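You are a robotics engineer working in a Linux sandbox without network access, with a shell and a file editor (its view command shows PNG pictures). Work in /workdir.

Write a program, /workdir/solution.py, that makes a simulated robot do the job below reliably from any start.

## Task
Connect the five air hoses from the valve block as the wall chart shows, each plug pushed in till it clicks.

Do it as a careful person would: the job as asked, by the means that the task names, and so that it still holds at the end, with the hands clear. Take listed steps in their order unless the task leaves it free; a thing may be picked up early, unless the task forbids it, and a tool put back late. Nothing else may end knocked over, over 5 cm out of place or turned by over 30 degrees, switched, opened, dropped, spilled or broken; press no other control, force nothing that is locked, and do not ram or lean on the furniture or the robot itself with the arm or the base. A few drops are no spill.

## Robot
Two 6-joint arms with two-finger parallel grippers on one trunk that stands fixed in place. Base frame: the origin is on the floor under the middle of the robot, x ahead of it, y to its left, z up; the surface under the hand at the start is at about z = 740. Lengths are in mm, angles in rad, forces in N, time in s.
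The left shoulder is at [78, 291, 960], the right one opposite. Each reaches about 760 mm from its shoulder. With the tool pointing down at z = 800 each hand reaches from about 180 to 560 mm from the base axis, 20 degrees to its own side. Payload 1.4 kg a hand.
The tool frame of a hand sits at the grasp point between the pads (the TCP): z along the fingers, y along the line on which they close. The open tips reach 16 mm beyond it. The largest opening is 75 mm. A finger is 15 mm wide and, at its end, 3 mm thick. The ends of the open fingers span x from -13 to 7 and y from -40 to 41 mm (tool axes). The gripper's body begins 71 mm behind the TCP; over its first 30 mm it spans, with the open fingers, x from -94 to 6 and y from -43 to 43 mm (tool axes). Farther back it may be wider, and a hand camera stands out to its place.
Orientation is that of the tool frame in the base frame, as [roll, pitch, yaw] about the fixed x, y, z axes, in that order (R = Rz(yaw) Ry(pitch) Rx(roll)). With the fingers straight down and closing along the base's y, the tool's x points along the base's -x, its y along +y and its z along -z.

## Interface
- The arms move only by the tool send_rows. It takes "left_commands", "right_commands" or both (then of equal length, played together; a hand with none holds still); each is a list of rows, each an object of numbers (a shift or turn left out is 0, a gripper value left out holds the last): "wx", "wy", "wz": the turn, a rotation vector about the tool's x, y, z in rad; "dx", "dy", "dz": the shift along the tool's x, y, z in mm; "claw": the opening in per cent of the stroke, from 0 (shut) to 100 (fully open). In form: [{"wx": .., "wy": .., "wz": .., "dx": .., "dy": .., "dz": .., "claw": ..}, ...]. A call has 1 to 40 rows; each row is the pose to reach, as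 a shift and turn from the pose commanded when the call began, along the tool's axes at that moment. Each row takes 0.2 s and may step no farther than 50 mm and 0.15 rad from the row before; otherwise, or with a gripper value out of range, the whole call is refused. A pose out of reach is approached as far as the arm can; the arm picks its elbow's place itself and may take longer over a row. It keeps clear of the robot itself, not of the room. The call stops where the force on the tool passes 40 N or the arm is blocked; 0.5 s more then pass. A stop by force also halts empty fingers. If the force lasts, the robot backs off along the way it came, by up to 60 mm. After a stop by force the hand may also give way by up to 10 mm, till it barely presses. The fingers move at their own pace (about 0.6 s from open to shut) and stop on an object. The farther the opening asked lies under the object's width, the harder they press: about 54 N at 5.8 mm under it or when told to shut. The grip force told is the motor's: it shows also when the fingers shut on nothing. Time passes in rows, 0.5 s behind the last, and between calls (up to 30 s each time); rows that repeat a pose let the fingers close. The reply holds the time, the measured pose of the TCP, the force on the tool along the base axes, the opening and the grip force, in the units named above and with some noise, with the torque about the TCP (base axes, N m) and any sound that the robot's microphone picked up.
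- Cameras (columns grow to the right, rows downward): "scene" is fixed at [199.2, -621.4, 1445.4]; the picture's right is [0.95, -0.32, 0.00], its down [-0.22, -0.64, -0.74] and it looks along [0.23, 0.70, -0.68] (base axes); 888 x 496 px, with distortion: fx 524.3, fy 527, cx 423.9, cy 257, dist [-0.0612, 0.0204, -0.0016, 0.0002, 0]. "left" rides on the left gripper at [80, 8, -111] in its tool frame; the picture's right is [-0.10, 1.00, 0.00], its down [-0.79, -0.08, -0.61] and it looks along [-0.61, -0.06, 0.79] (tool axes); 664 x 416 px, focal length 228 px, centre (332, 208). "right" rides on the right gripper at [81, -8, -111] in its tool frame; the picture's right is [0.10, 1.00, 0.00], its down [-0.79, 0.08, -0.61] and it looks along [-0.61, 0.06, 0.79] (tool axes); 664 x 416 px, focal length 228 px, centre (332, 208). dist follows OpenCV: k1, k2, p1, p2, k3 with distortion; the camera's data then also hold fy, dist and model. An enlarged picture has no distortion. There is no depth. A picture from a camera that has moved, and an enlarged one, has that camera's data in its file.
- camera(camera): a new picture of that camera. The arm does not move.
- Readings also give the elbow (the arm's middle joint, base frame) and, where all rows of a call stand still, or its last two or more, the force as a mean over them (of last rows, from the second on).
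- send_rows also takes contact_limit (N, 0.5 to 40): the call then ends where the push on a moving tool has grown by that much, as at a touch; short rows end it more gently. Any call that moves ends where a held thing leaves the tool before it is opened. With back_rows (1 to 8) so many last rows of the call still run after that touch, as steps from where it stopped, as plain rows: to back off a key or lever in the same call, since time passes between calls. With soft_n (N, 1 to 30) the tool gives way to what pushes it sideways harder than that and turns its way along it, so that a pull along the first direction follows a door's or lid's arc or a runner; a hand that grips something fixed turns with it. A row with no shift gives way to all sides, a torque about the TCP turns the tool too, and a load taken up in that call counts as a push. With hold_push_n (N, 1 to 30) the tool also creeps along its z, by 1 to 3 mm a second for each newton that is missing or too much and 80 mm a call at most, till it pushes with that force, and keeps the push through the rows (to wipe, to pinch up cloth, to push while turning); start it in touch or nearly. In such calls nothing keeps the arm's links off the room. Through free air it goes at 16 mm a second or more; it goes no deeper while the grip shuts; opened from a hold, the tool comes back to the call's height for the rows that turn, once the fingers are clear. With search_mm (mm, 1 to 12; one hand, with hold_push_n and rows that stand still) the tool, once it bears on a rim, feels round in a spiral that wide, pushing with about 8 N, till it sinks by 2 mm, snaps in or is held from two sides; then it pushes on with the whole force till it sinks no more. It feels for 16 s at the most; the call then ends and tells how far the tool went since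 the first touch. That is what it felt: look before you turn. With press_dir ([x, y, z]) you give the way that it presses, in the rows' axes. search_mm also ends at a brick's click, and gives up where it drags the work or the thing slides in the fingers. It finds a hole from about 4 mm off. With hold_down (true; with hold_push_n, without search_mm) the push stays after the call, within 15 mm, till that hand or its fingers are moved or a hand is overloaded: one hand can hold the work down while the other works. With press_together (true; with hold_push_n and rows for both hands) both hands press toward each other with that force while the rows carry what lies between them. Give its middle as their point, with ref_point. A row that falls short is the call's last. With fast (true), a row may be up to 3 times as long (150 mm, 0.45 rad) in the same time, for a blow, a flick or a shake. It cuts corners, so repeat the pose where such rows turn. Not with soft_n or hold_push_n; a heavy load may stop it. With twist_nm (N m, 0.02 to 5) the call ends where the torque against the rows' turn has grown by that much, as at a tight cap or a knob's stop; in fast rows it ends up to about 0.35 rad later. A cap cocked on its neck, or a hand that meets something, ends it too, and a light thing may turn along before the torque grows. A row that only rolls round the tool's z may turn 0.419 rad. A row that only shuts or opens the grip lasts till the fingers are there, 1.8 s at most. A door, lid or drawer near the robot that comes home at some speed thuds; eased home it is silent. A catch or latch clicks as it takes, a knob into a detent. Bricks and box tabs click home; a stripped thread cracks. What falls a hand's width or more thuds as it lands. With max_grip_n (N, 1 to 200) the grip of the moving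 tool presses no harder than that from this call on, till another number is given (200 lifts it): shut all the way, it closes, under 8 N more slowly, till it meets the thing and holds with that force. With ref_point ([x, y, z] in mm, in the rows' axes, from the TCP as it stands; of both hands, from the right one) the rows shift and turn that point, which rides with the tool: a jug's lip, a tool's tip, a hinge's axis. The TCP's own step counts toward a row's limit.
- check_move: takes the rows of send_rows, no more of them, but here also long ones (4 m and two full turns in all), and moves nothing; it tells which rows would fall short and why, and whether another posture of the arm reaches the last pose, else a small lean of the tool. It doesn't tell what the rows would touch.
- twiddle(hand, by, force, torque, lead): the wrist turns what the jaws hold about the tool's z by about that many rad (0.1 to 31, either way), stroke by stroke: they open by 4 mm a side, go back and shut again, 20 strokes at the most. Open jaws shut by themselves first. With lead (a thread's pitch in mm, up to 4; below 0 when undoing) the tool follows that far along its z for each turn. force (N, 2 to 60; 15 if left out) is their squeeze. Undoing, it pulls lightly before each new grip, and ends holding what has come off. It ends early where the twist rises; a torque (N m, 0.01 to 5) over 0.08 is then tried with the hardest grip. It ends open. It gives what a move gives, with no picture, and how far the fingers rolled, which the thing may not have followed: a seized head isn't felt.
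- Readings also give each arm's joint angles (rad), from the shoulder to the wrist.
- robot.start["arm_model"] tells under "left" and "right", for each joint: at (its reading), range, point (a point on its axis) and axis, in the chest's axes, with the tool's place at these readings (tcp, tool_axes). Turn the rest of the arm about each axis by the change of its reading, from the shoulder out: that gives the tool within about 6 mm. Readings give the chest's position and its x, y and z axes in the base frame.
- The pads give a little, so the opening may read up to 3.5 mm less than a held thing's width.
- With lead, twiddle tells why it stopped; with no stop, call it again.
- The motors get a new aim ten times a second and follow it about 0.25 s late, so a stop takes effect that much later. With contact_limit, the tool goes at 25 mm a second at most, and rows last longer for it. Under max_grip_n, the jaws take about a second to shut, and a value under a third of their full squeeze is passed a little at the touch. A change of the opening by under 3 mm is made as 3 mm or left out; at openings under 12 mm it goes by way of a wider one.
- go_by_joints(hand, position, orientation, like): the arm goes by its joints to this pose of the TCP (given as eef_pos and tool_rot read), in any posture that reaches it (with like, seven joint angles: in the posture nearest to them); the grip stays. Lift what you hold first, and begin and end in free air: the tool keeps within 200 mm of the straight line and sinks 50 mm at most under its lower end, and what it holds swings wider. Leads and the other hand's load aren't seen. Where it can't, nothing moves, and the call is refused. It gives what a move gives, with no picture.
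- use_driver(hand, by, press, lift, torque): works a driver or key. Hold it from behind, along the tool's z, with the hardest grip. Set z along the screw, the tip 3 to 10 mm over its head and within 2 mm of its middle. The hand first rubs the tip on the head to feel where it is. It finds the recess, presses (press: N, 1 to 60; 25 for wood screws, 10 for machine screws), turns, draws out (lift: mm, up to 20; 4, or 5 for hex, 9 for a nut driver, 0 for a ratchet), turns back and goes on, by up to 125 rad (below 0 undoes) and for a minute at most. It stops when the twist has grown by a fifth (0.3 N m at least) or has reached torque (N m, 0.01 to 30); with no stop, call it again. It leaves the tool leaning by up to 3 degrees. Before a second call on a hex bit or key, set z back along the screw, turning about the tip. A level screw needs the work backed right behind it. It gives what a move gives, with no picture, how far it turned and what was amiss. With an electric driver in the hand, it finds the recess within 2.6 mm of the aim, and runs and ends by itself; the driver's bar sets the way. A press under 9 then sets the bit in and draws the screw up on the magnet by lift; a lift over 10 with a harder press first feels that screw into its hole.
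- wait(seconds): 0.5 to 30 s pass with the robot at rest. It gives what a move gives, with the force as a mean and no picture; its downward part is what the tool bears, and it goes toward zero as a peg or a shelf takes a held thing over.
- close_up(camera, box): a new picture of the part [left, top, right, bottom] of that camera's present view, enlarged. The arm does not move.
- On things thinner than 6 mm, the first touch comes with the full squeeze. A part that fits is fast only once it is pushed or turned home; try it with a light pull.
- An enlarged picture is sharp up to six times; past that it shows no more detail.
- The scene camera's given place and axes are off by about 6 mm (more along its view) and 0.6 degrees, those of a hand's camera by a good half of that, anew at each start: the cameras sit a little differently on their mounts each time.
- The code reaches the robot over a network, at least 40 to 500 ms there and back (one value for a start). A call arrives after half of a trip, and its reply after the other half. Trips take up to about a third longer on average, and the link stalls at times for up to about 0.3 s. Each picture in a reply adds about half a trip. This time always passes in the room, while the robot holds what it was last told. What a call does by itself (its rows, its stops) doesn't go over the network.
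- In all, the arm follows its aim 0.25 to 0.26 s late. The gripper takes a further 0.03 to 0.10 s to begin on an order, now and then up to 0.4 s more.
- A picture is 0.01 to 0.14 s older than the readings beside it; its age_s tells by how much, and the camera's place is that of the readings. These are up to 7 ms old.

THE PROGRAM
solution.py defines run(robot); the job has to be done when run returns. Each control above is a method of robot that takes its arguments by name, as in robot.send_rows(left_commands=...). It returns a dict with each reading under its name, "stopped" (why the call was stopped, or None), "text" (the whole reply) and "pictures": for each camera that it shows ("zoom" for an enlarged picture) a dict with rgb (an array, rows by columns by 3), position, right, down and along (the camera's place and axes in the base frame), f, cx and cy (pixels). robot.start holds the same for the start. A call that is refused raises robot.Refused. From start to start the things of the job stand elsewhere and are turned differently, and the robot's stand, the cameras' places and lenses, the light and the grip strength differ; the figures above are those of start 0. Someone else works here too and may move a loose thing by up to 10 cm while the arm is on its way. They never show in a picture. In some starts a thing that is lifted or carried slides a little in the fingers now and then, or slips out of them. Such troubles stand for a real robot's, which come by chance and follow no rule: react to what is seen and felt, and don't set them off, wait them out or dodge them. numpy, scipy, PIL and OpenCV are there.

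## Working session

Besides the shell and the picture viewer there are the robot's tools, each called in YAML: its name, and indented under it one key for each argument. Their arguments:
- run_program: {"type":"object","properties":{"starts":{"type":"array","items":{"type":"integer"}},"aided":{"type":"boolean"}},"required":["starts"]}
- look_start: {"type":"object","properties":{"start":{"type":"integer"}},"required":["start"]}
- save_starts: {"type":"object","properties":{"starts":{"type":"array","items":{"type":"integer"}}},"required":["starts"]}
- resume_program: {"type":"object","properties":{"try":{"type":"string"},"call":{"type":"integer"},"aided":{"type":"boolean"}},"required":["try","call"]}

Start 0 reads:
t: 0.0
left_eef_pos: [284.2, 174.1, 999.0]
left_tool_rot: [3.137, -0.005, 3.138]
left_wrist_force: [0.4, 0.2, -0.5]
left_wrist_torque: [0.05, -0.03, 0.01]
left_width: 75.0
left_grasp_force: 0.1
left_joint angles: [0.442, 0.099, 0.0, 1.646, 1.401, 1.574, 0.436]
left_elbow: [102.0, 279.9, 1222.9]
right_eef_pos: [265.6, -60.6, 999.4]
right_tool_rot: [3.136, -0.003, -3.136]
right_wrist_force: [0.6, -0.5, -0.3]
right_wrist_torque: [-0.02, 0.0, 0.0]
right_width: 75.0
right_grasp_force: 0.1
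right_joint angles: [0.763, 0.288, 0.0, 1.419, 1.435, 1.566, 0.757]
right_elbow: [128.9, -234.2, 1213.1]
chest position: [-0.1, 0.2, 960.0]
chest axes: [[1.0, 0.0004, 0.0], [-0.0004, 1.0, 0.0], [0.0, 0.0, 1.0]]
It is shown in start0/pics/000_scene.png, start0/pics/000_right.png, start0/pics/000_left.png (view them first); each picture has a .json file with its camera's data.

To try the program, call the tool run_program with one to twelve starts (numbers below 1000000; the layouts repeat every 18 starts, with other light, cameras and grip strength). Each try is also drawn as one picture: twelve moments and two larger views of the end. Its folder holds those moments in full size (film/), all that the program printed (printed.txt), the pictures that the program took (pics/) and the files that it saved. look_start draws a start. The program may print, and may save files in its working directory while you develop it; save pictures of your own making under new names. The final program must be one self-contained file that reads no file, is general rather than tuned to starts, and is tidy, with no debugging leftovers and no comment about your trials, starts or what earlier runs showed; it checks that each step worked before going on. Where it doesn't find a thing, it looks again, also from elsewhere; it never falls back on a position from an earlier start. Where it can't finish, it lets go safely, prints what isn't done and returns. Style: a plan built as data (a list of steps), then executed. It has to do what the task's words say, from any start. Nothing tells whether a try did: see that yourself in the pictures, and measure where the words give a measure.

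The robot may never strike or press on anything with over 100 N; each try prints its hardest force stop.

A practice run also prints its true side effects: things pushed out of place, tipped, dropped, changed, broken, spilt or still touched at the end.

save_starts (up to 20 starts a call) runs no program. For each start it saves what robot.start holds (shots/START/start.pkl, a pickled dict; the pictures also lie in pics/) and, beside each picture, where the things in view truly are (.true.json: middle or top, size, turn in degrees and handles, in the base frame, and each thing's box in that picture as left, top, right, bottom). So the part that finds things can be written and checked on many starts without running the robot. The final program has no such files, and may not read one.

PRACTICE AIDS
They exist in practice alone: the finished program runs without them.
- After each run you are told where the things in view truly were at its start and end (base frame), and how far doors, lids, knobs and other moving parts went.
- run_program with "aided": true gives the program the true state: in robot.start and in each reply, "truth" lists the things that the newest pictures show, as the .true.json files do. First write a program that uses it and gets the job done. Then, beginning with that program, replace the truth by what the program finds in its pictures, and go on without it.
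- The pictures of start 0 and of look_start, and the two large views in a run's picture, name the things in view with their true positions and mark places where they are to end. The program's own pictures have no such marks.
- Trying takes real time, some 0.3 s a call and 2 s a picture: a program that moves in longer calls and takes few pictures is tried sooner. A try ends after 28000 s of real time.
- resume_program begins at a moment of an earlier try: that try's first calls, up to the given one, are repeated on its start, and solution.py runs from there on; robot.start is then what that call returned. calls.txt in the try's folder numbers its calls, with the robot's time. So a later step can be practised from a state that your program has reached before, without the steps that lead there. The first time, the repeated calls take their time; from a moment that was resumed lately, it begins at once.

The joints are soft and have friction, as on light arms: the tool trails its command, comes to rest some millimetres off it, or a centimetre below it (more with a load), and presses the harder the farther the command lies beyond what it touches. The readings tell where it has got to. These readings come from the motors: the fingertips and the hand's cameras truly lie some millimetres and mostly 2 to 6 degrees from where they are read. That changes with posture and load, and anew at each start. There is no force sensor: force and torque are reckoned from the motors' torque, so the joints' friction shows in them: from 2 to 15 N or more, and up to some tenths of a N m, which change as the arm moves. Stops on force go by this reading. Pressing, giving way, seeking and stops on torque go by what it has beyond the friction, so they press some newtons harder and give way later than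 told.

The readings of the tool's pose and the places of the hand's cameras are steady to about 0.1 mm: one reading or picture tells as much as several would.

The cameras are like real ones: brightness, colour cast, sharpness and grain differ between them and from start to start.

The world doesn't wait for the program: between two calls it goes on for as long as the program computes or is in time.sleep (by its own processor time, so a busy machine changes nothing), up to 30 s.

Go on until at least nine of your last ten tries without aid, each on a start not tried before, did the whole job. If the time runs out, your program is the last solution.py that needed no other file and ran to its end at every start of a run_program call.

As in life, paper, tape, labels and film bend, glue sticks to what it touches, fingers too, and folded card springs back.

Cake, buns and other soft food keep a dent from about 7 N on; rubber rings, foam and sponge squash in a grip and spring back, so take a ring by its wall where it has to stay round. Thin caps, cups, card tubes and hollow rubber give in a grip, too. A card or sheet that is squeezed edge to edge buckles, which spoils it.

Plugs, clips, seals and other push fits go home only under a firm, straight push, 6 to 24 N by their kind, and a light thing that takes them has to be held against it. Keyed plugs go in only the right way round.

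```bash
cd /workdir; ls -laR . | head -50; cat start0/pics/*.json; nproc; free -g
```

```text
.:
total 16
drwxr-xr-x  4 agent agent 4096 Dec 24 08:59 .
drwxr-xr-x 22 root  root  4096 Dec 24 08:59 ..
drwxr-xr-x  2 agent agent 4096 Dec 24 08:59 pics
drwxr-xr-x  3 agent agent 4096 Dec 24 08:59 start0

./pics:
total 8
drwxr-xr-x 2 agent agent 4096 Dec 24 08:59 .
drwxr-xr-x 4 agent agent 4096 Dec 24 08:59 ..

./start0:
total 12
drwxr-xr-x 3 agent agent 4096 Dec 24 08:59 .
drwxr-xr-x 4 agent agent 4096 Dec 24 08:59 ..
drwxr-xr-x 2 agent agent 4096 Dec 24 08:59 pics

./start0/pics:
total 1320
drwxr-xr-x 2 agent agent   4096 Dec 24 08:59 .
drwxr-xr-x 3 agent agent   4096 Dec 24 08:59 ..
-rw-r--r-- 1 agent agent    195 Jan  1  1970 000_left.json
-rw-r--r-- 1 agent agent 381827 Jan  1  1970 000_left.png
-rw-r--r-- 1 agent agent    194 Jan  1  1970 000_right.json
-rw-r--r-- 1 agent agent 402206 Jan  1  1970 000_right.png
-rw-r--r-- 1 agent agent    274 Jan  1  1970 000_scene.json
-rw-r--r-- 1 agent agent 538925 Jan  1  1970 000_scene.png
{"position": [204.4, 182.4, 1111.3], "right": [0.1026, 0.9947, 0.005], "down": [0.7896, -0.0844, 0.6078], "along": [0.605, -0.0584, -0.7941], "f": 227.5, "cx": 332.0, "cy": 208.0, "age_s": 0.041}{"position": [184.8, -70.0, 1111.0], "right": [-0.1014, 0.9948, 0.0054], "down": [0.7889, 0.0771, 0.6097], "along": [0.6061, 0.066, -0.7926], "f": 227.5, "cx": 332.0, "cy": 208.0, "age_s": 0.03}{"position": [199.2, -621.4, 1445.4], "right": [0.9479, -0.3187, 0.0], "down": [-0.2152, -0.6401, -0.7376], "along": [0.235, 0.6991, -0.6753], "f": 524.3, "cx": 423.9, "cy": 257.0, "fy": 527.0, "dist": [-0.0612, 0.0204, -0.0016, 0.0002, 0], "model": "radial", "age_s": 0.08}2
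               total        used        free      shared  buff/cache   available
Mem:               3           0           3           0           0           3
Swap:              0           0           0
```

View /workdir/start0/pics/000_scene.png

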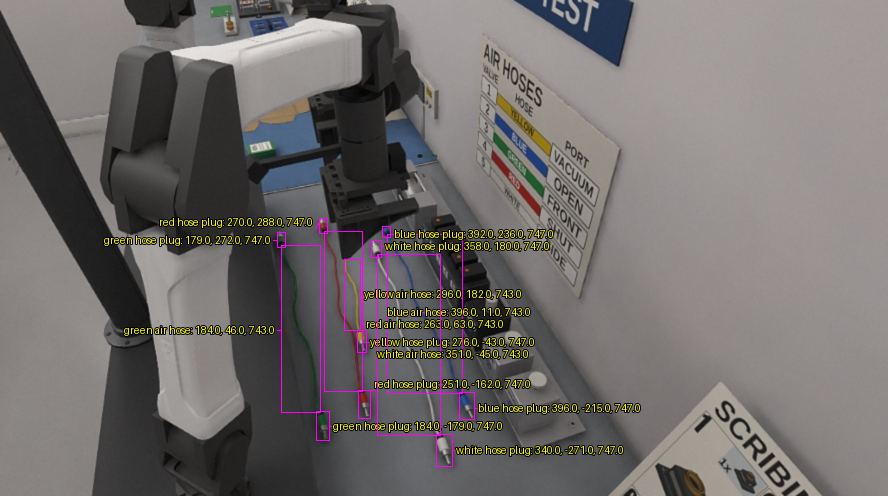

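View /workdir/start0/pics/000_right.png

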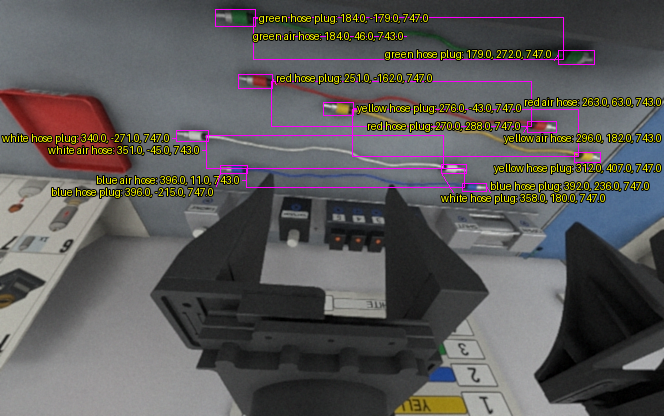

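View /workdir/start0/pics/000_left.png

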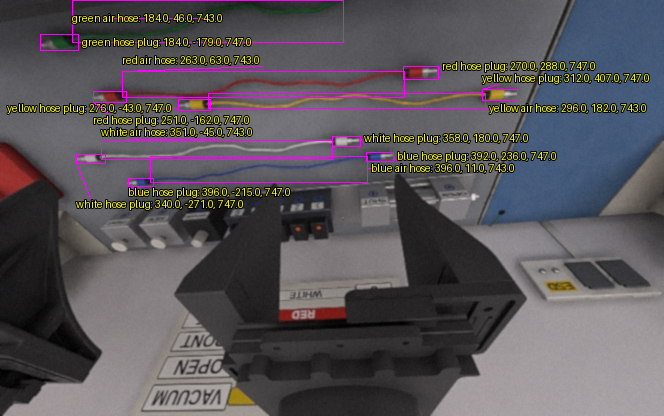

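save_starts:
  starts: [0,1,2,3,4,5,6,7,8,9,10,11,12,13,14,15,16,17]

```text
shots/0: start.pkl, pics/000_scene.true.json, pics/000_right.true.json, pics/000_left.true.json
shots/1: start.pkl, pics/000_scene.true.json, pics/000_right.true.json, pics/000_left.true.json
shots/2: start.pkl, pics/000_scene.true.json, pics/000_right.true.json, pics/000_left.true.json
shots/3: start.pkl, pics/000_scene.true.json, pics/000_right.true.json, pics/000_left.true.json
shots/4: start.pkl, pics/000_scene.true.json, pics/000_right.true.json, pics/000_left.true.json
shots/5: start.pkl, pics/000_scene.true.json, pics/000_right.true.json, pics/000_left.true.json
shots/6: start.pkl, pics/000_scene.true.json, pics/000_right.true.json, pics/000_left.true.json
shots/7: start.pkl, pics/000_scene.true.json, pics/000_right.true.json, pics/000_left.true.json
shots/8: start.pkl, pics/000_scene.true.json, pics/000_right.true.json, pics/000_left.true.json
shots/9: start.pkl, pics/000_scene.true.json, pics/000_right.true.json, pics/000_left.true.json
shots/10: start.pkl, pics/000_scene.true.json, pics/000_right.true.json, pics/000_left.true.json
shots/11: start.pkl, pics/000_scene.true.json, pics/000_right.true.json, pics/000_left.true.json
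shots/12: start.pkl, pics/000_scene.true.json, pics/000_right.true.json, pics/000_left.true.json
shots/13: start.pkl, pics/000_scene.true.json, pics/000_right.true.json, pics/000_left.true.json
shots/14: start.pkl, pics/000_scene.true.json, pics/000_right.true.json, pics/000_left.true.json
shots/15: start.pkl, pics/000_scene.true.json, pics/000_right.true.json, pics/000_left.true.json
shots/16: start.pkl, pics/000_scene.true.json, pics/000_right.true.json, pics/000_left.true.json
shots/17: start.pkl, pics/000_scene.true.json, pics/000_right.true.json, pics/000_left.true.json
```

look_start:
  start: 1

```text
t: 0.0
left_eef_pos: [256.6, 96.3, 999.7]
left_tool_rot: [-3.14, 0.005, 3.14]
left_wrist_force: [0.5, 0.3, -0.8]
left_wrist_torque: [-0.01, 0.01, 0.02]
left_width: 75.0
left_grasp_force: 0.0
left_joint angles: [0.705, 0.162, 0.0, 1.571, 1.405, 1.573, 0.702]
left_elbow: [108.0, 259.0, 1221.1]
right_eef_pos: [296.2, -153.0, 1023.4]
right_tool_rot: [3.138, 0.0, -3.138]
right_wrist_force: [-0.1, 0.0, 0.4]
right_wrist_torque: [0.02, 0.01, -0.01]
right_width: 75.0
right_grasp_force: 0.1
right_joint angles: [0.482, 0.182, 0.0, 1.454, 1.504, 1.567, 0.478]
right_elbow: [119.9, -269.0, 1219.9]
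chest position: [0.0, -0.1, 960.0]
chest axes: [[1.0, 0.0, 0.0], [0.0, 1.0, 0.0], [0.0, 0.0, 1.0]]
pictures: runs/002_start1/pics/000_scene.png, runs/002_start1/pics/000_right.png, runs/002_start1/pics/000_left.png
```

```bash
cd /workdir; cat shots/0/pics/000_scene.true.json; echo; cat shots/0/pics/000_left.true.json; python3 -c "
import pickle
d=pickle.load(open('shots/0/start.pkl','rb'))
for k,v in d.items():
    if k!='pictures': print(k,repr(v))
for k,v in d['pictures'].items(): print(k,{a:(b if a!='rgb' else b.shape) for a,b in v.items()})
"; python3 -V; pip list 2>/dev/null; fc-list | head -20
```

```text
{"time_s": 0.0, "things": [{"name": "yellow air hose", "centre": [296.0, 182.0, 743.0], "corners": [[277.0, -21.0, 747.0], [277.0, -21.0, 747.0], [311.0, 385.0, 747.0], [311.0, 385.0, 747.0]], "top_z": 747.0, "box": [344, 259, 360, 330]}, {"name": "yellow hose plug", "centre": [312.0, 407.0, 747.0], "size": [14.0, 14.0, 45.0], "yaw": 175.0, "tilt": 90, "foot_top_z": [739.0, 755.0]}, {"name": "yellow hose plug", "centre": [276.0, -43.0, 747.0], "size": [14.0, 14.0, 45.0], "yaw": -5.0, "tilt": 90, "foot_top_z": [739.0, 755.0], "box": [357, 330, 366, 352]}, {"name": "blue air hose", "centre": [396.0, 11.0, 743.0], "corners": [[392.0, 214.0, 747.0], [396.0, -194.0, 747.0], [396.0, -194.0, 747.0], [392.0, 214.0, 747.0]], "top_z": 747.0, "box": [387, 234, 462, 393]}, {"name": "blue hose plug", "centre": [392.0, 236.0, 747.0], "size": [14.0, 14.0, 45.0], "yaw": -179.0, "tilt": 90, "foot_top_z": [739.0, 755.0], "box": [382, 226, 390, 237]}, {"name": "blue hose plug", "centre": [396.0, -215.0, 747.0], "size": [14.0, 14.0, 45.0], "yaw": 0.0, "tilt": 90, "foot_top_z": [739.0, 755.0], "box": [459, 392, 474, 419]}, {"name": "green air hose", "centre": [184.0, 46.0, 743.0],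 "corners": [[179.0, 250.0, 747.0], [184.0, -158.0, 747.0], [184.0, -158.0, 747.0], [179.0, 250.0, 747.0]], "top_z": 747.0, "box": [281, 245, 320, 412]}, {"name": "green hose plug", "centre": [179.0, 272.0, 747.0], "size": [14.0, 14.0, 45.0], "yaw": -179.0, "tilt": 90, "foot_top_z": [739.0, 755.0], "box": [277, 232, 285, 247]}, {"name": "green hose plug", "centre": [184.0, -179.0, 747.0], "size": [14.0, 14.0, 45.0], "yaw": 1.0, "tilt": 90, "foot_top_z": [739.0, 755.0], "box": [316, 411, 329, 440]}, {"name": "red air hose", "centre": [263.0, 63.0, 743.0], "corners": [[252.0, -141.0, 747.0], [252.0, -141.0, 747.0], [270.0, 267.0, 747.0], [270.0, 267.0, 747.0]], "top_z": 747.0, "box": [324, 231, 362, 391]}, {"name": "red hose plug", "centre": [270.0, 288.0, 747.0], "size": [14.0, 14.0, 45.0], "yaw": 178.0, "tilt": 90, "foot_top_z": [739.0, 755.0], "box": [319, 218, 327, 233]}, {"name": "red hose plug", "centre": [251.0, -162.0, 747.0], "size": [14.0, 14.0, 45.0], "yaw": -3.0, "tilt": 90, "foot_top_z": [739.0, 755.0], "box": [358, 390, 370, 418]}, {"name": "white air hose", "centre": [351.0, -45.0, 743.0], "corners": [[341.0, -249.0, 747.0], [341.0, -249.0, 747.0], [357.0, 158.0, 747.0], [357.0, 158.0, 747.0]], "top_z": 747.0, "box": [377, 254, 440, 435]}, {"name": "white hose plug", "centre": [358.0, 180.0, 747.0], "size": [14.0, 14.0, 45.0], "yaw": 178.0, "tilt": 90, "foot_top_z": [739.0, 755.0], "box": [371, 240, 381, 257]}, {"name": "white hose plug", "centre": [340.0, -271.0, 747.0], "size": [14.0, 14.0, 45.0], "yaw": -2.0, "tilt": 90, "foot_top_z": [739.0, 755.0], "box": [436, 434, 452, 466]}]}
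{"time_s": 0.0, "things": [{"name": "yellow air hose", "centre": [296.0, 182.0, 743.0], "corners": [[277.0, -21.0, 747.0], [277.0, -21.0, 747.0], [311.0, 385.0, 747.0], [311.0, 385.0, 747.0]], "top_z": 747.0, "box": [208, 93, 485, 108]}, {"name": "yellow hose plug", "centre": [312.0, 407.0, 747.0], "size": [14.0, 14.0, 45.0], "yaw": 175.0, "tilt": 90, "foot_top_z": [739.0, 755.0], "box": [482, 89, 517, 100]}, {"name": "yellow hose plug", "centre": [276.0, -43.0, 747.0], "size": [14.0, 14.0, 45.0], "yaw": -5.0, "tilt": 90, "foot_top_z": [739.0, 755.0], "box": [178, 99, 210, 110]}, {"name": "blue air hose", "centre": [396.0, 11.0, 743.0], "corners": [[392.0, 214.0, 747.0], [396.0, -194.0, 747.0], [396.0, -194.0, 747.0], [392.0, 214.0, 747.0]], "top_z": 747.0, "box": [150, 156, 367, 182]}, {"name": "blue hose plug", "centre": [392.0, 236.0, 747.0], "size": [14.0, 14.0, 45.0], "yaw": -179.0, "tilt": 90, "foot_top_z": [739.0, 755.0], "box": [366, 152, 393, 161]}, {"name": "blue hose plug", "centre": [396.0, -215.0, 747.0], "size": [14.0, 14.0, 45.0], "yaw": 0.0, "tilt": 90, "foot_top_z": [739.0, 755.0], "box": [128, 178, 153, 186]}, {"name": "green air hose", "centre": [184.0, 46.0, 743.0], "corners": [[179.0, 250.0, 747.0], [184.0, -158.0, 747.0], [184.0, -158.0, 747.0], [179.0, 250.0, 747.0]], "top_z": 747.0, "box": [72, 0, 343, 42]}, {"name": "green hose plug", "centre": [179.0, 272.0, 747.0], "size": [14.0, 14.0, 45.0], "yaw": -179.0, "tilt": 90, "foot_top_z": [739.0, 755.0]}, {"name": "green hose plug", "centre": [184.0, -179.0, 747.0], "size": [14.0, 14.0, 45.0], "yaw": 1.0, "tilt": 90, "foot_top_z": [739.0, 755.0], "box": [40, 34, 78, 50]}, {"name": "red air hose", "centre": [263.0, 63.0, 743.0], "corners": [[252.0, -141.0, 747.0], [252.0, -141.0, 747.0], [270.0, 267.0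, 747.0], [270.0, 267.0, 747.0]], "top_z": 747.0, "box": [122, 71, 404, 97]}, {"name": "red hose plug", "centre": [270.0, 288.0, 747.0], "size": [14.0, 14.0, 45.0], "yaw": 178.0, "tilt": 90, "foot_top_z": [739.0, 755.0], "box": [403, 66, 438, 79]}, {"name": "red hose plug", "centre": [251.0, -162.0, 747.0], "size": [14.0, 14.0, 45.0], "yaw": -3.0, "tilt": 90, "foot_top_z": [739.0, 755.0], "box": [93, 91, 126, 102]}, {"name": "white air hose", "centre": [351.0, -45.0, 743.0], "corners": [[341.0, -249.0, 747.0], [341.0, -249.0, 747.0], [357.0, 158.0, 747.0], [357.0, 158.0, 747.0]], "top_z": 747.0, "box": [101, 140, 332, 159]}, {"name": "white hose plug", "centre": [358.0, 180.0, 747.0], "size": [14.0, 14.0, 45.0], "yaw": 178.0, "tilt": 90, "foot_top_z": [739.0, 755.0], "box": [332, 136, 360, 146]}, {"name": "white hose plug", "centre": [340.0, -271.0, 747.0], "size": [14.0, 14.0, 45.0], "yaw": -2.0, "tilt": 90, "foot_top_z": [739.0, 755.0], "box": [76, 154, 105, 163]}]}stopped None
text 't: 0.0\nleft_eef_pos: [284.2, 174.1, 999.0]\nleft_tool_rot: [3.137, -0.005, 3.138]\nleft_wrist_force: [0.4, 0.2, -0.5]\nleft_wrist_torque: [0.05, -0.03, 0.01]\nleft_width: 75.0\nleft_grasp_force: 0.1\nleft_joint angles: [0.442, 0.099, 0.0, 1.646, 1.401, 1.574, 0.436]\nleft_elbow: [102.0, 279.9, 1222.9]\nright_eef_pos: [265.6, -60.6, 999.4]\nright_tool_rot: [3.136, -0.003, -3.136]\nright_wrist_force: [0.6, -0.5, -0.3]\nright_wrist_torque: [-0.02, 0.0, 0.0]\nright_width: 75.0\nright_grasp_force: 0.1\nright_joint angles: [0.763, 0.288, 0.0, 1.419, 1.435, 1.566, 0.757]\nright_elbow: [128.9, -234.2, 1213.1]\nchest position: [-0.1, 0.2, 960.0]\nchest axes: [[1.0, 0.0004, 0.0], [-0.0004, 1.0, 0.0], [0.0, 0.0, 1.0]]'
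t 0.0
left_eef_pos [284.2, 174.1, 999.0]
left_tool_rot [3.137, -0.005, 3.138]
left_wrist_force [0.4, 0.2, -0.5]
left_wrist_torque [0.05, -0.03, 0.01]
left_width 75.0
left_grasp_force 0.1
left_joint angles [0.442, 0.099, 0.0, 1.646, 1.401, 1.574, 0.436]
left_elbow [102.0, 279.9, 1222.9]
right_eef_pos [265.6, -60.6, 999.4]
right_tool_rot [3.136, -0.003, -3.136]
right_wrist_force [0.6, -0.5, -0.3]
right_wrist_torque [-0.02, 0.0, 0.0]
right_width 75.0
right_grasp_force 0.1
right_joint angles [0.763, 0.288, 0.0, 1.419, 1.435, 1.566, 0.757]
right_elbow [128.9, -234.2, 1213.1]
chest position [-0.1, 0.2, 960.0]
chest axes [[1.0, 0.0004, 0.0], [-0.0004, 1.0, 0.0], [0.0, 0.0, 1.0]]
arm_model {'left': {'at': [0.44122, 0.10018, 0.0, 1.64567, 1.4022, 1.57429, 0.43668], 'range': [[-2.58309, 3.01942], [-1.53589, 2.05949], [0.0, 0.0], [0.03491, 3.05433], [-1.53589, 1.53589], [0.03491, 3.10669], [-2.05949, 2.05949]], 'point': [[60.0, 300.0, -40.9], [78.1, 291.4, 0.0], [78.1, 291.4, 0.0], [101.9, 280.2, 262.7], [329.6, 172.7, 279.1], [364.9, 156.1, 204.9], [329.0, 173.1, 169.8]], 'axis': [[0.0, 0.0, -1.0], [0.427, 0.9043, 0.0], [0.0, 0.0, 0.0], [0.427, 0.9043, 0.0], [0.427, 0.9043, 0.0], [0.9042, -0.427, -0.0064], [0.0043, -0.0058, 1.0]], 'slides': [False, False, False, False, False, False, False], 'tcp': [284.4, 174.1, 39.0], 'tool_axes': [[-1.0, 0.0044, 0.0044], [0.0044, 1.0, 0.0058], [-0.0043, 0.0058, -1.0]]}, 'right': {'at': [0.76219, 0.28728, 0.0, 1.41878, 1.43396, 1.56504, 0.75765], 'range': [[-2.58309, 3.01942], [-1.53589, 2.05949], [0.0, 0.0], [0.03491, 3.05433], [-1.53589, 1.53589], [0.03491, 3.10669], [-2.05949, 2.05949]], 'point': [[60.0, -300.0, -40.9], [74.4, -286.2, 0.0], [74.4, -286.2, 0.0], [128.5, -234.5, 253.2], [310.0, -61.3, 279.6], [338.7, -34.0, 205.7], [310.0, -61.1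, 170.3]], 'axis': [[0.0, 0.0, 1.0], [-0.6905, 0.7233, 0.0], [0.0, 0.0, 0.0], [-0.6905, 0.7233, 0.0], [-0.6905, 0.7233, 0.0], [-0.7233, -0.6905, -0.0016], [-0.0028, 0.0052, -1.0]], 'slides': [False, False, False, False, False, False, False], 'tcp': [265.6, -60.6, 39.4], 'tool_axes': [[-1.0, -0.0045, 0.0027], [-0.0045, 1.0, 0.0052], [-0.0028, 0.0052, -1.0]]}}
scene {'position': array([ 199.2, -621.4, 1445.4]), 'right': array([ 0.9479, -0.3187,  0.    ]), 'down': array([-0.2152, -0.6401, -0.7376]), 'along': array([ 0.235 ,  0.6991, -0.6753]), 'f': 524.3, 'cx': 423.9, 'cy': 257.0, 'fy': 527.0, 'dist': array([-0.0612,  0.0204, -0.0016,  0.0002,  0.    ]), 'model': 'radial', 'age_s': 0.08, 'rgb': (496, 888, 3)}
right {'position': array([ 184.8,  -70. , 1111. ]), 'right': array([-0.1014,  0.9948,  0.0054]), 'down': array([0.7889, 0.0771, 0.6097]), 'along': array([ 0.6061,  0.066 , -0.7926]), 'f': 227.5, 'cx': 332.0, 'cy': 208.0, 'age_s': 0.03, 'rgb': (416, 664, 3)}
left {'position': array([ 204.4,  182.4, 1111.3]), 'right': array([0.1026, 0.9947, 0.005 ]), 'down': array([ 0.7896, -0.0844,  0.6078]), 'along': array([ 0.605 , -0.0584, -0.7941]), 'f': 227.5, 'cx': 332.0, 'cy': 208.0, 'age_s': 0.041, 'rgb': (416, 664, 3)}
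Python 3.13.15bash: fc-list: command not found
```

```bash
cd /workdir; mkdir -p v; cat > mont.py <<'E'
import cv2,numpy as np,sys
def mont(ims,cols,out,scale=1.0):
    ims=[cv2.imread(i) if isinstance(i,str) else i for i in ims]
    ims=[cv2.cvtColor(i,cv2.COLOR_GRAY2BGR) if i.ndim==2 else i for i in ims]
    h=max(i.shape[0] for i in ims); w=max(i.shape[1] for i in ims)
    rows=(len(ims)+cols-1)//cols
    M=np.zeros((rows*h,cols*w,3),np.uint8)
    for k,i in enumerate(ims): M[k//cols*h:k//cols*h+i.shape[0],k%cols*w:k%cols*w+i.shape[1]]=i
    if scale!=1: M=cv2.resize(M,None,fx=scale,fy=scale,interpolation=cv2.INTER_AREA if scale<1 else cv2.INTER_CUBIC)
    cv2.imwrite(out,M)
if __name__=='__main__':
    mont(sys.argv[4:],int(sys.argv[2]),sys.argv[1],float(sys.argv[3]))
E
python3 mont.py v/a.png 2 1 shots/{0,1,2,3,4,5}/pics/000_scene.png;python3 mont.py v/b.png 2 1 shots/{6,7,8,9,10,11}/pics/000_scene.png; python3 mont.py v/c.png 2 1 shots/{12,13,14,15,16,17}/pics/000_scene.png
```

```text
(no output)
```

View /workdir/v/a.png

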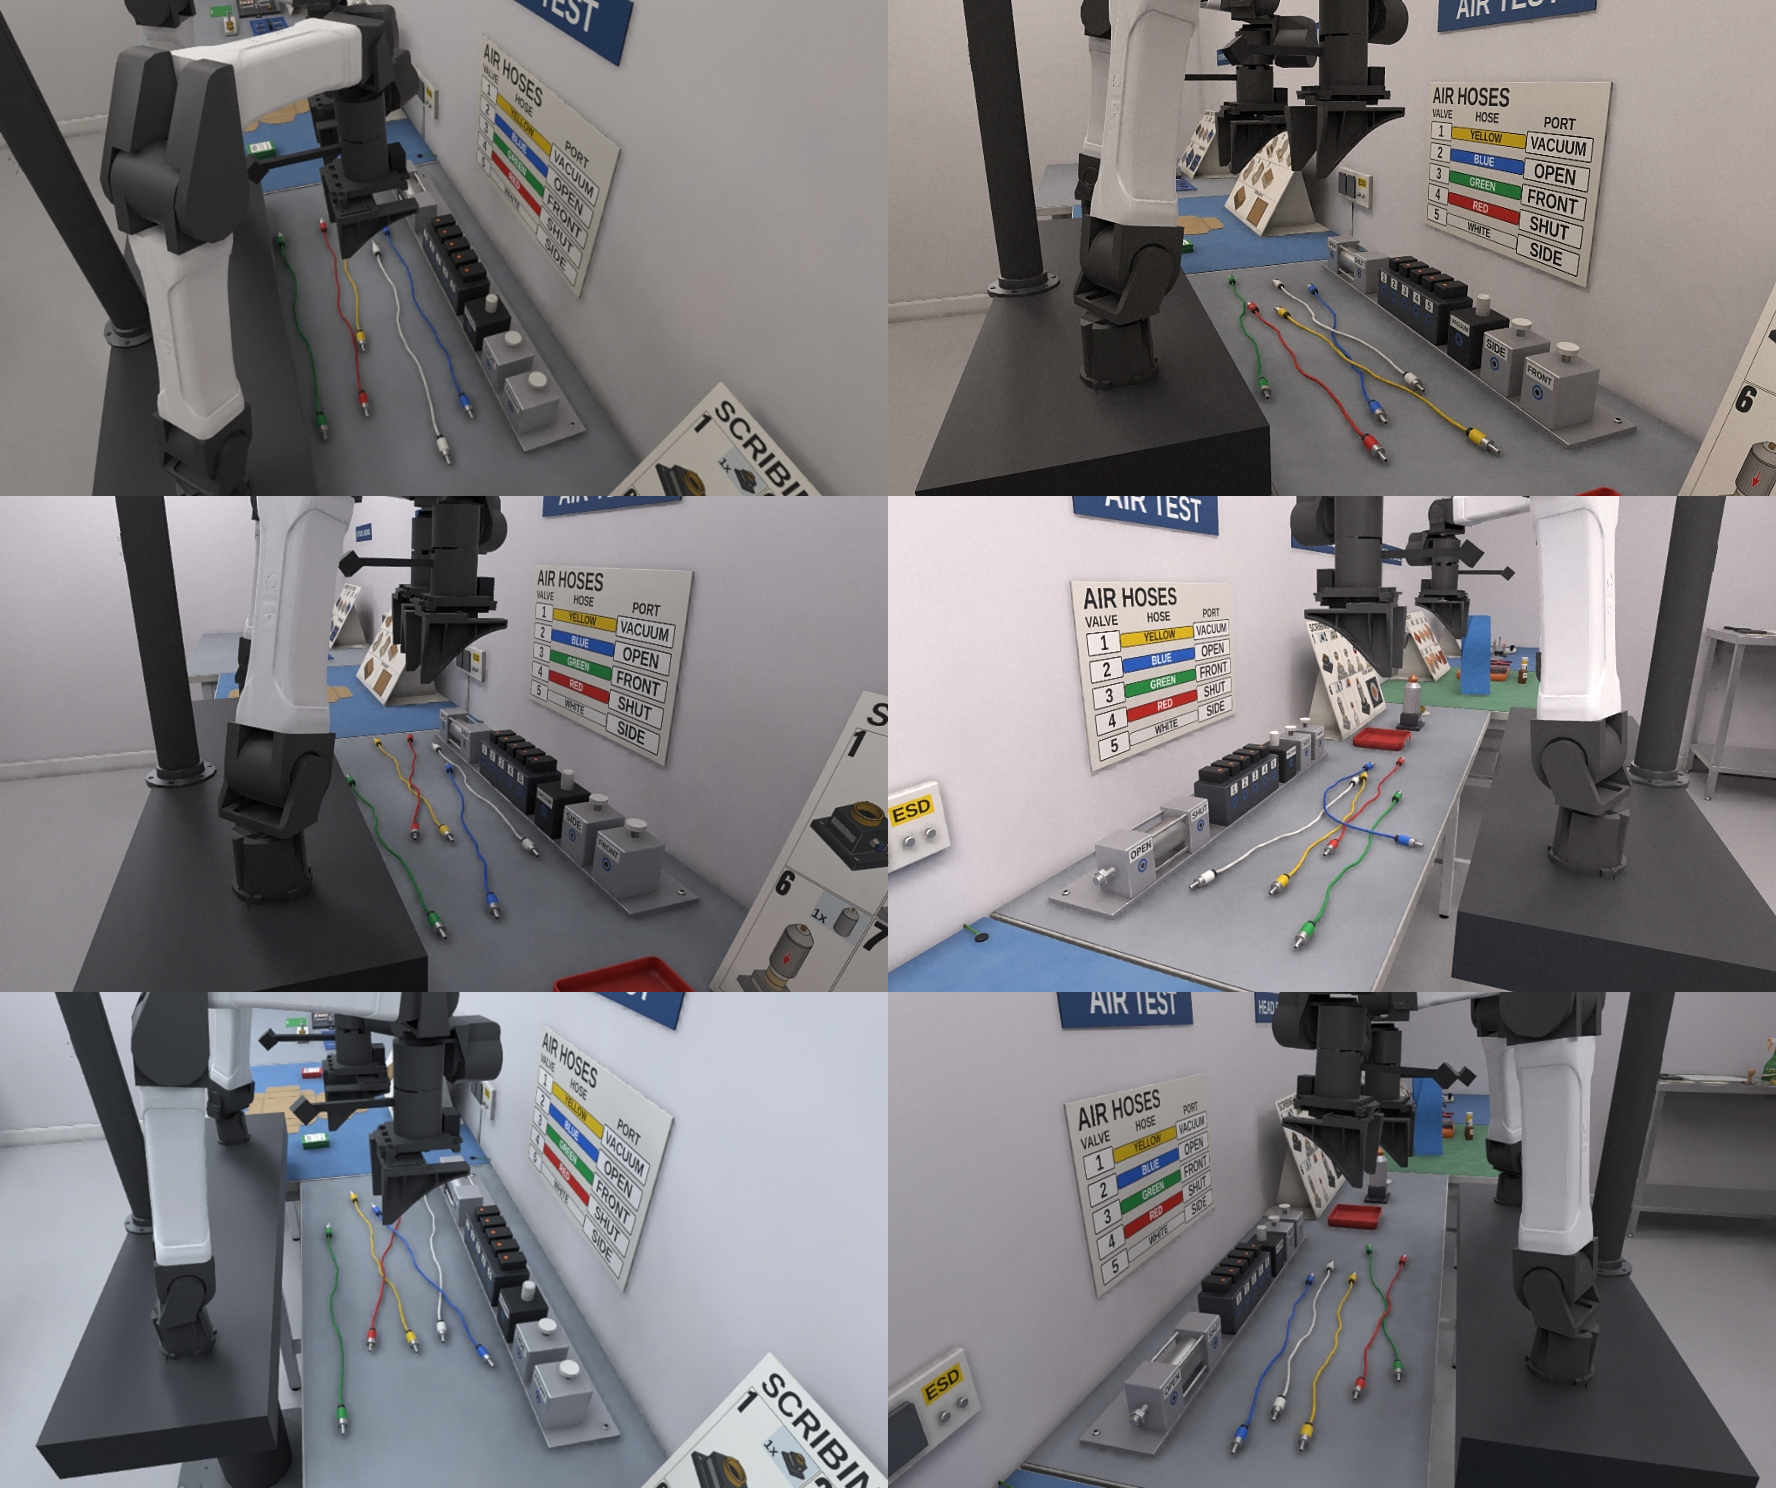

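View /workdir/v/b.png

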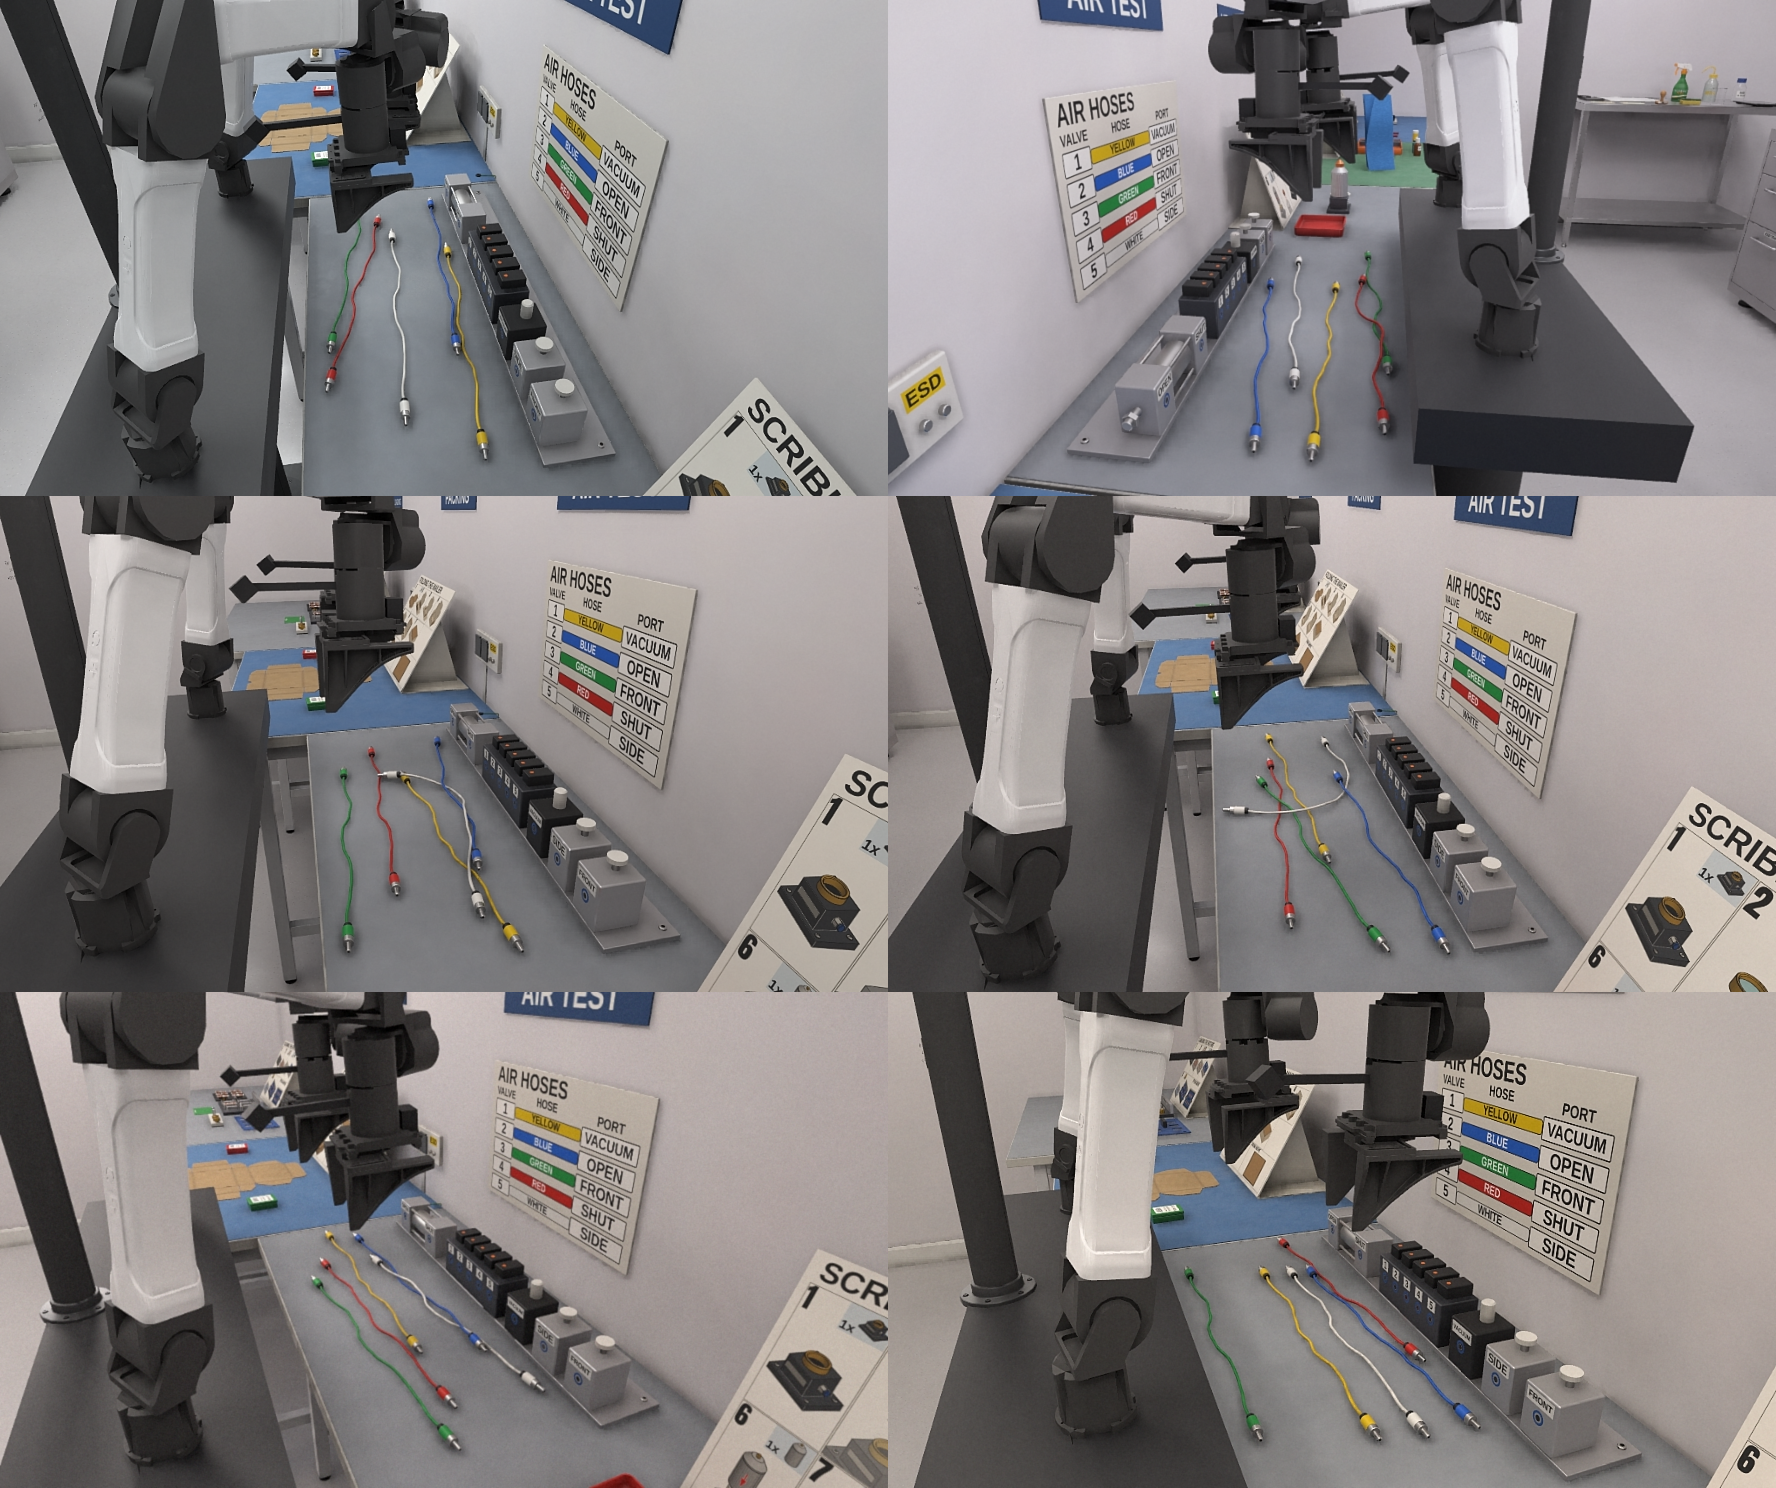

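View /workdir/v/c.png

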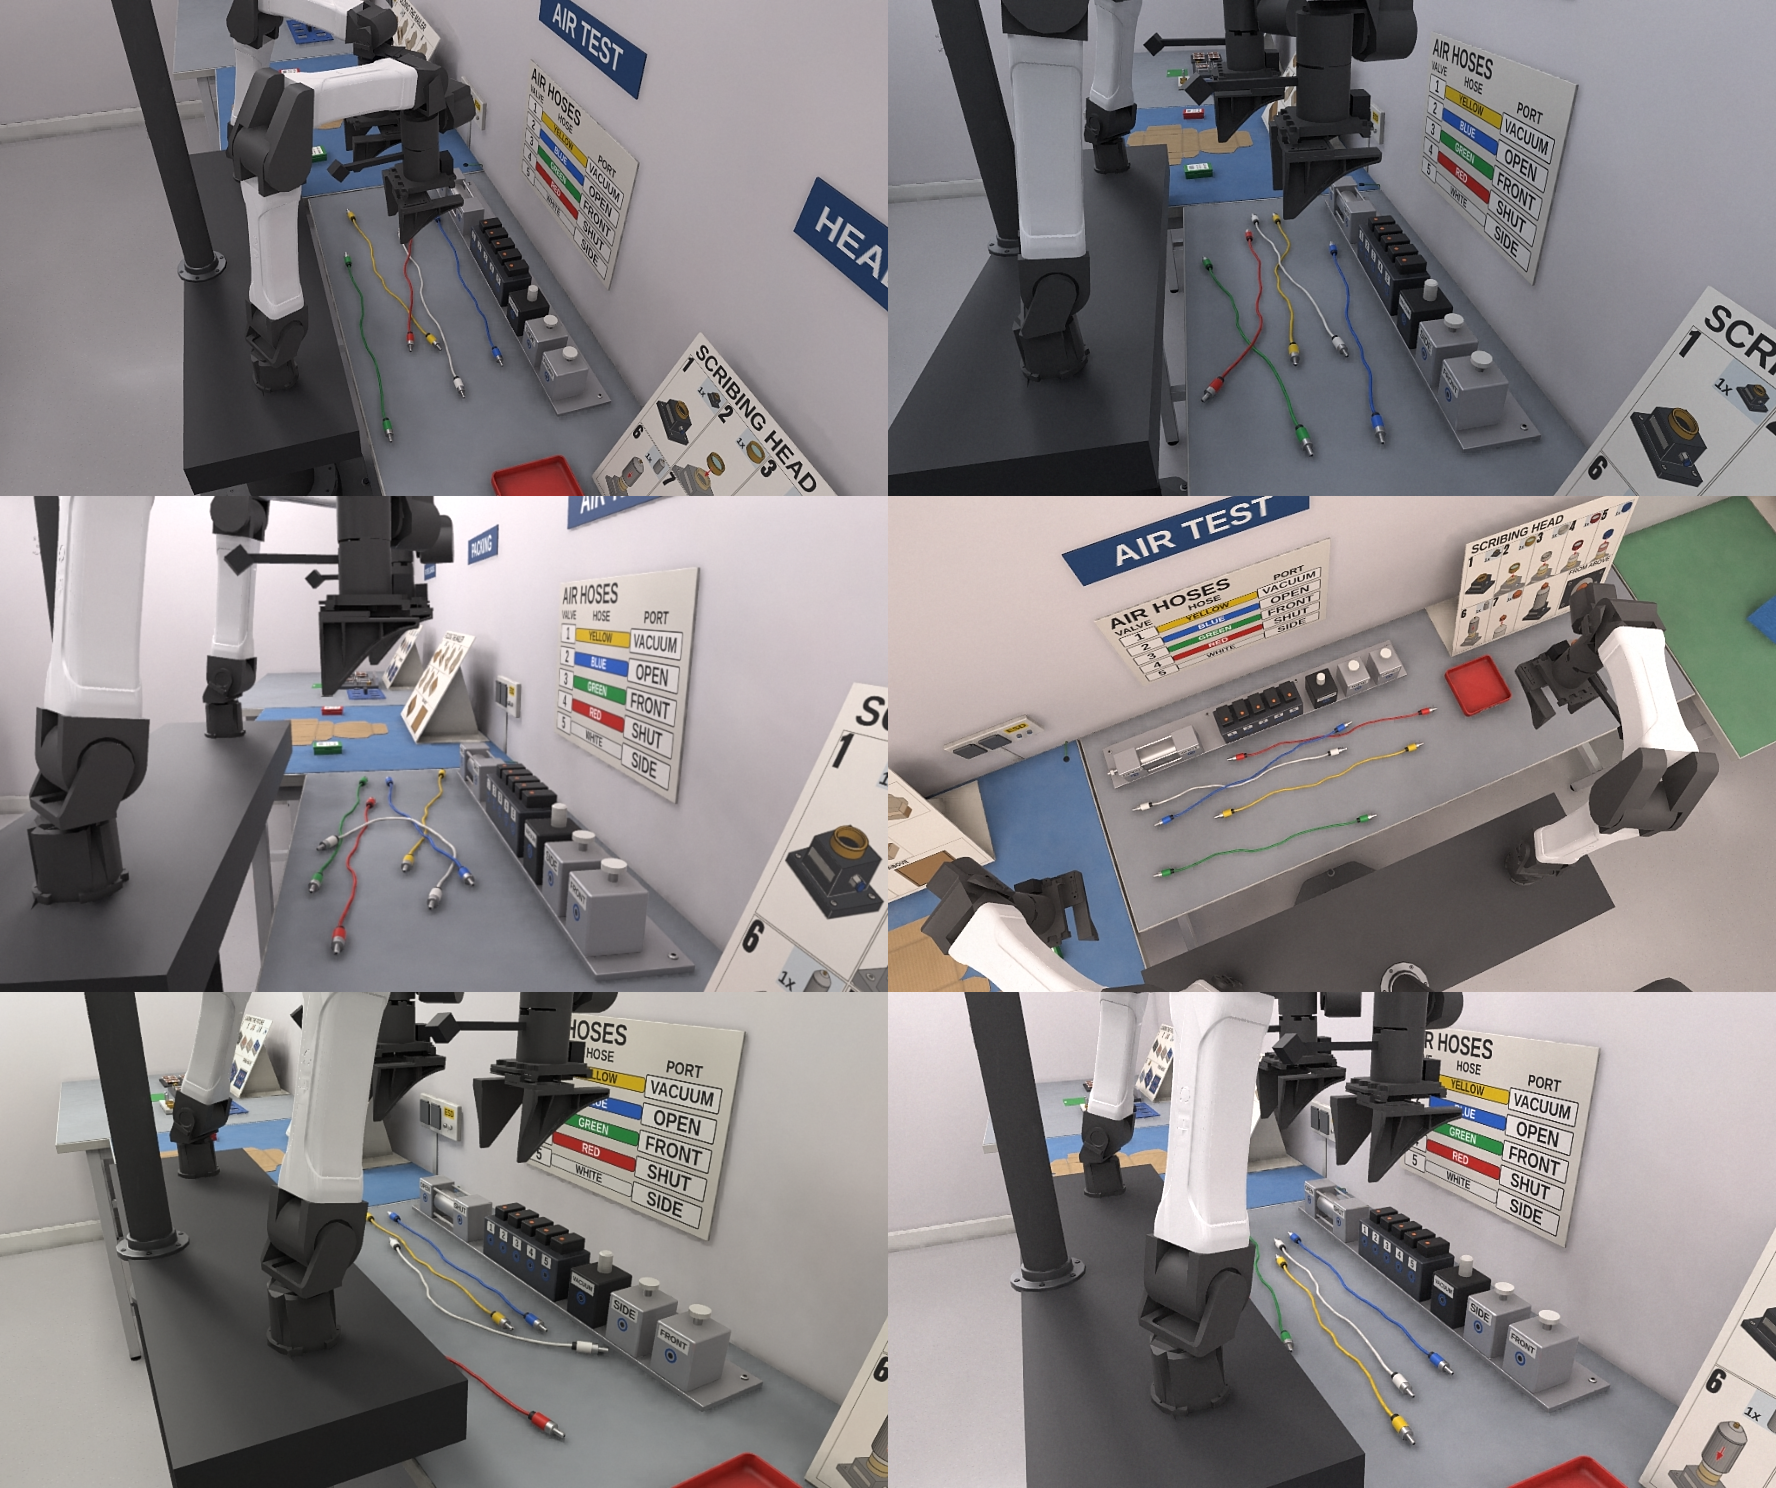

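```bash
cd /workdir; cat > solution.py <<'E'
import numpy as np, pickle, time, os
from scipy.spatial.transform import Rotation as Ro
DOWN=np.diag([-1.,1,-1])
def rot(yaw,tilt): return Ro.from_euler('z',yaw,degrees=True).as_matrix()@Ro.from_euler('y',-tilt,degrees=True).as_matrix()@DOWN
class B:
    def __init__(s,robot): s.r=robot; s.last=robot.start; s.log=[]
    def pose(s,h): return np.array(s.last[h+'_eef_pos'],float),Ro.from_euler('xyz',s.last[h+'_tool_rot']).as_matrix()
    def move(s,h,p,R,claw=None,step=30,**kw):
        p0,R0=s.pose(h); d=R0.T@(np.array(p)-p0); w=Ro.from_matrix(R0.T@R).as_rotvec()
        n=int(max(1,np.ceil(np.linalg.norm(d)/step),np.ceil(np.linalg.norm(w)/0.12)))
        rows=[dict(zip(['dx','dy','dz','wx','wy','wz'],map(float,np.r_[d,w]*k/n))) for k in range(1,n+1)]
        if claw is not None:
            for r in rows: r['claw']=claw
        t=time.time()
        s.last=s.r.send_rows(**{h+'_commands':rows},**kw)
        p1,R1=s.pose(h)
        print('move',h,n,np.round(p1-p,1),np.round(np.degrees(Ro.from_matrix(R1@R.T).as_rotvec()),1),s.last['stopped'],list(s.last['pictures']),round(time.time()-t,2),s.last['t'])
        s.log.append(s.last)
    def cam(s,c,box=None):
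        t=time.time()
        r=s.r.camera(camera=c) if box is None else s.r.close_up(camera=c,box=box)
        print('cam',c,box,list(r),{k:{a:(b if a!='rgb' else b.shape) for a,b in v.items()} for k,v in r['pictures'].items()},round(time.time()-t,2))
        s.log.append(r); return r
def run(robot):
    print(os.getcwd())
    b=B(robot)
    r=b.cam('scene',[480,240,640,350]); print(r['text'])
    b.cam('scene',[550,280,760,450])
    b.cam('scene',[470,390,620,470])
    b.cam('scene',[420,220,560,310])
    b.move('right',[400,-150,900],rot(0,20)); print(b.last['text'], list(b.last))
    b.move('left',[400,200,900],rot(0,20))
    b.cam('left');b.cam('right')
    b.move('left',[430,60,800],rot(0,25),claw=20)
    b.move('right',[430,-200,800],rot(0,25),claw=20)
    b.cam('left');b.cam('right');b.cam('scene')
    b.cam('left',[232,100,432,240])
    b.cam('left',[277,140,387,209])
    b.move('left',[430,60,800],rot(0,25),claw=100)
    b.move('right',[430,-200,800],rot(0,25),claw=100)
    b.cam('left');b.cam('right')
    b.cam('left',[232,130,432,330])
    r=robot.check_move(left_commands=[dict(dx=-100),dict(dx=-200),dict(dx=-400)]);print(r)
    pickle.dump(b.log,open('log.pkl','wb'))
E
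```

```text
(no output)
```

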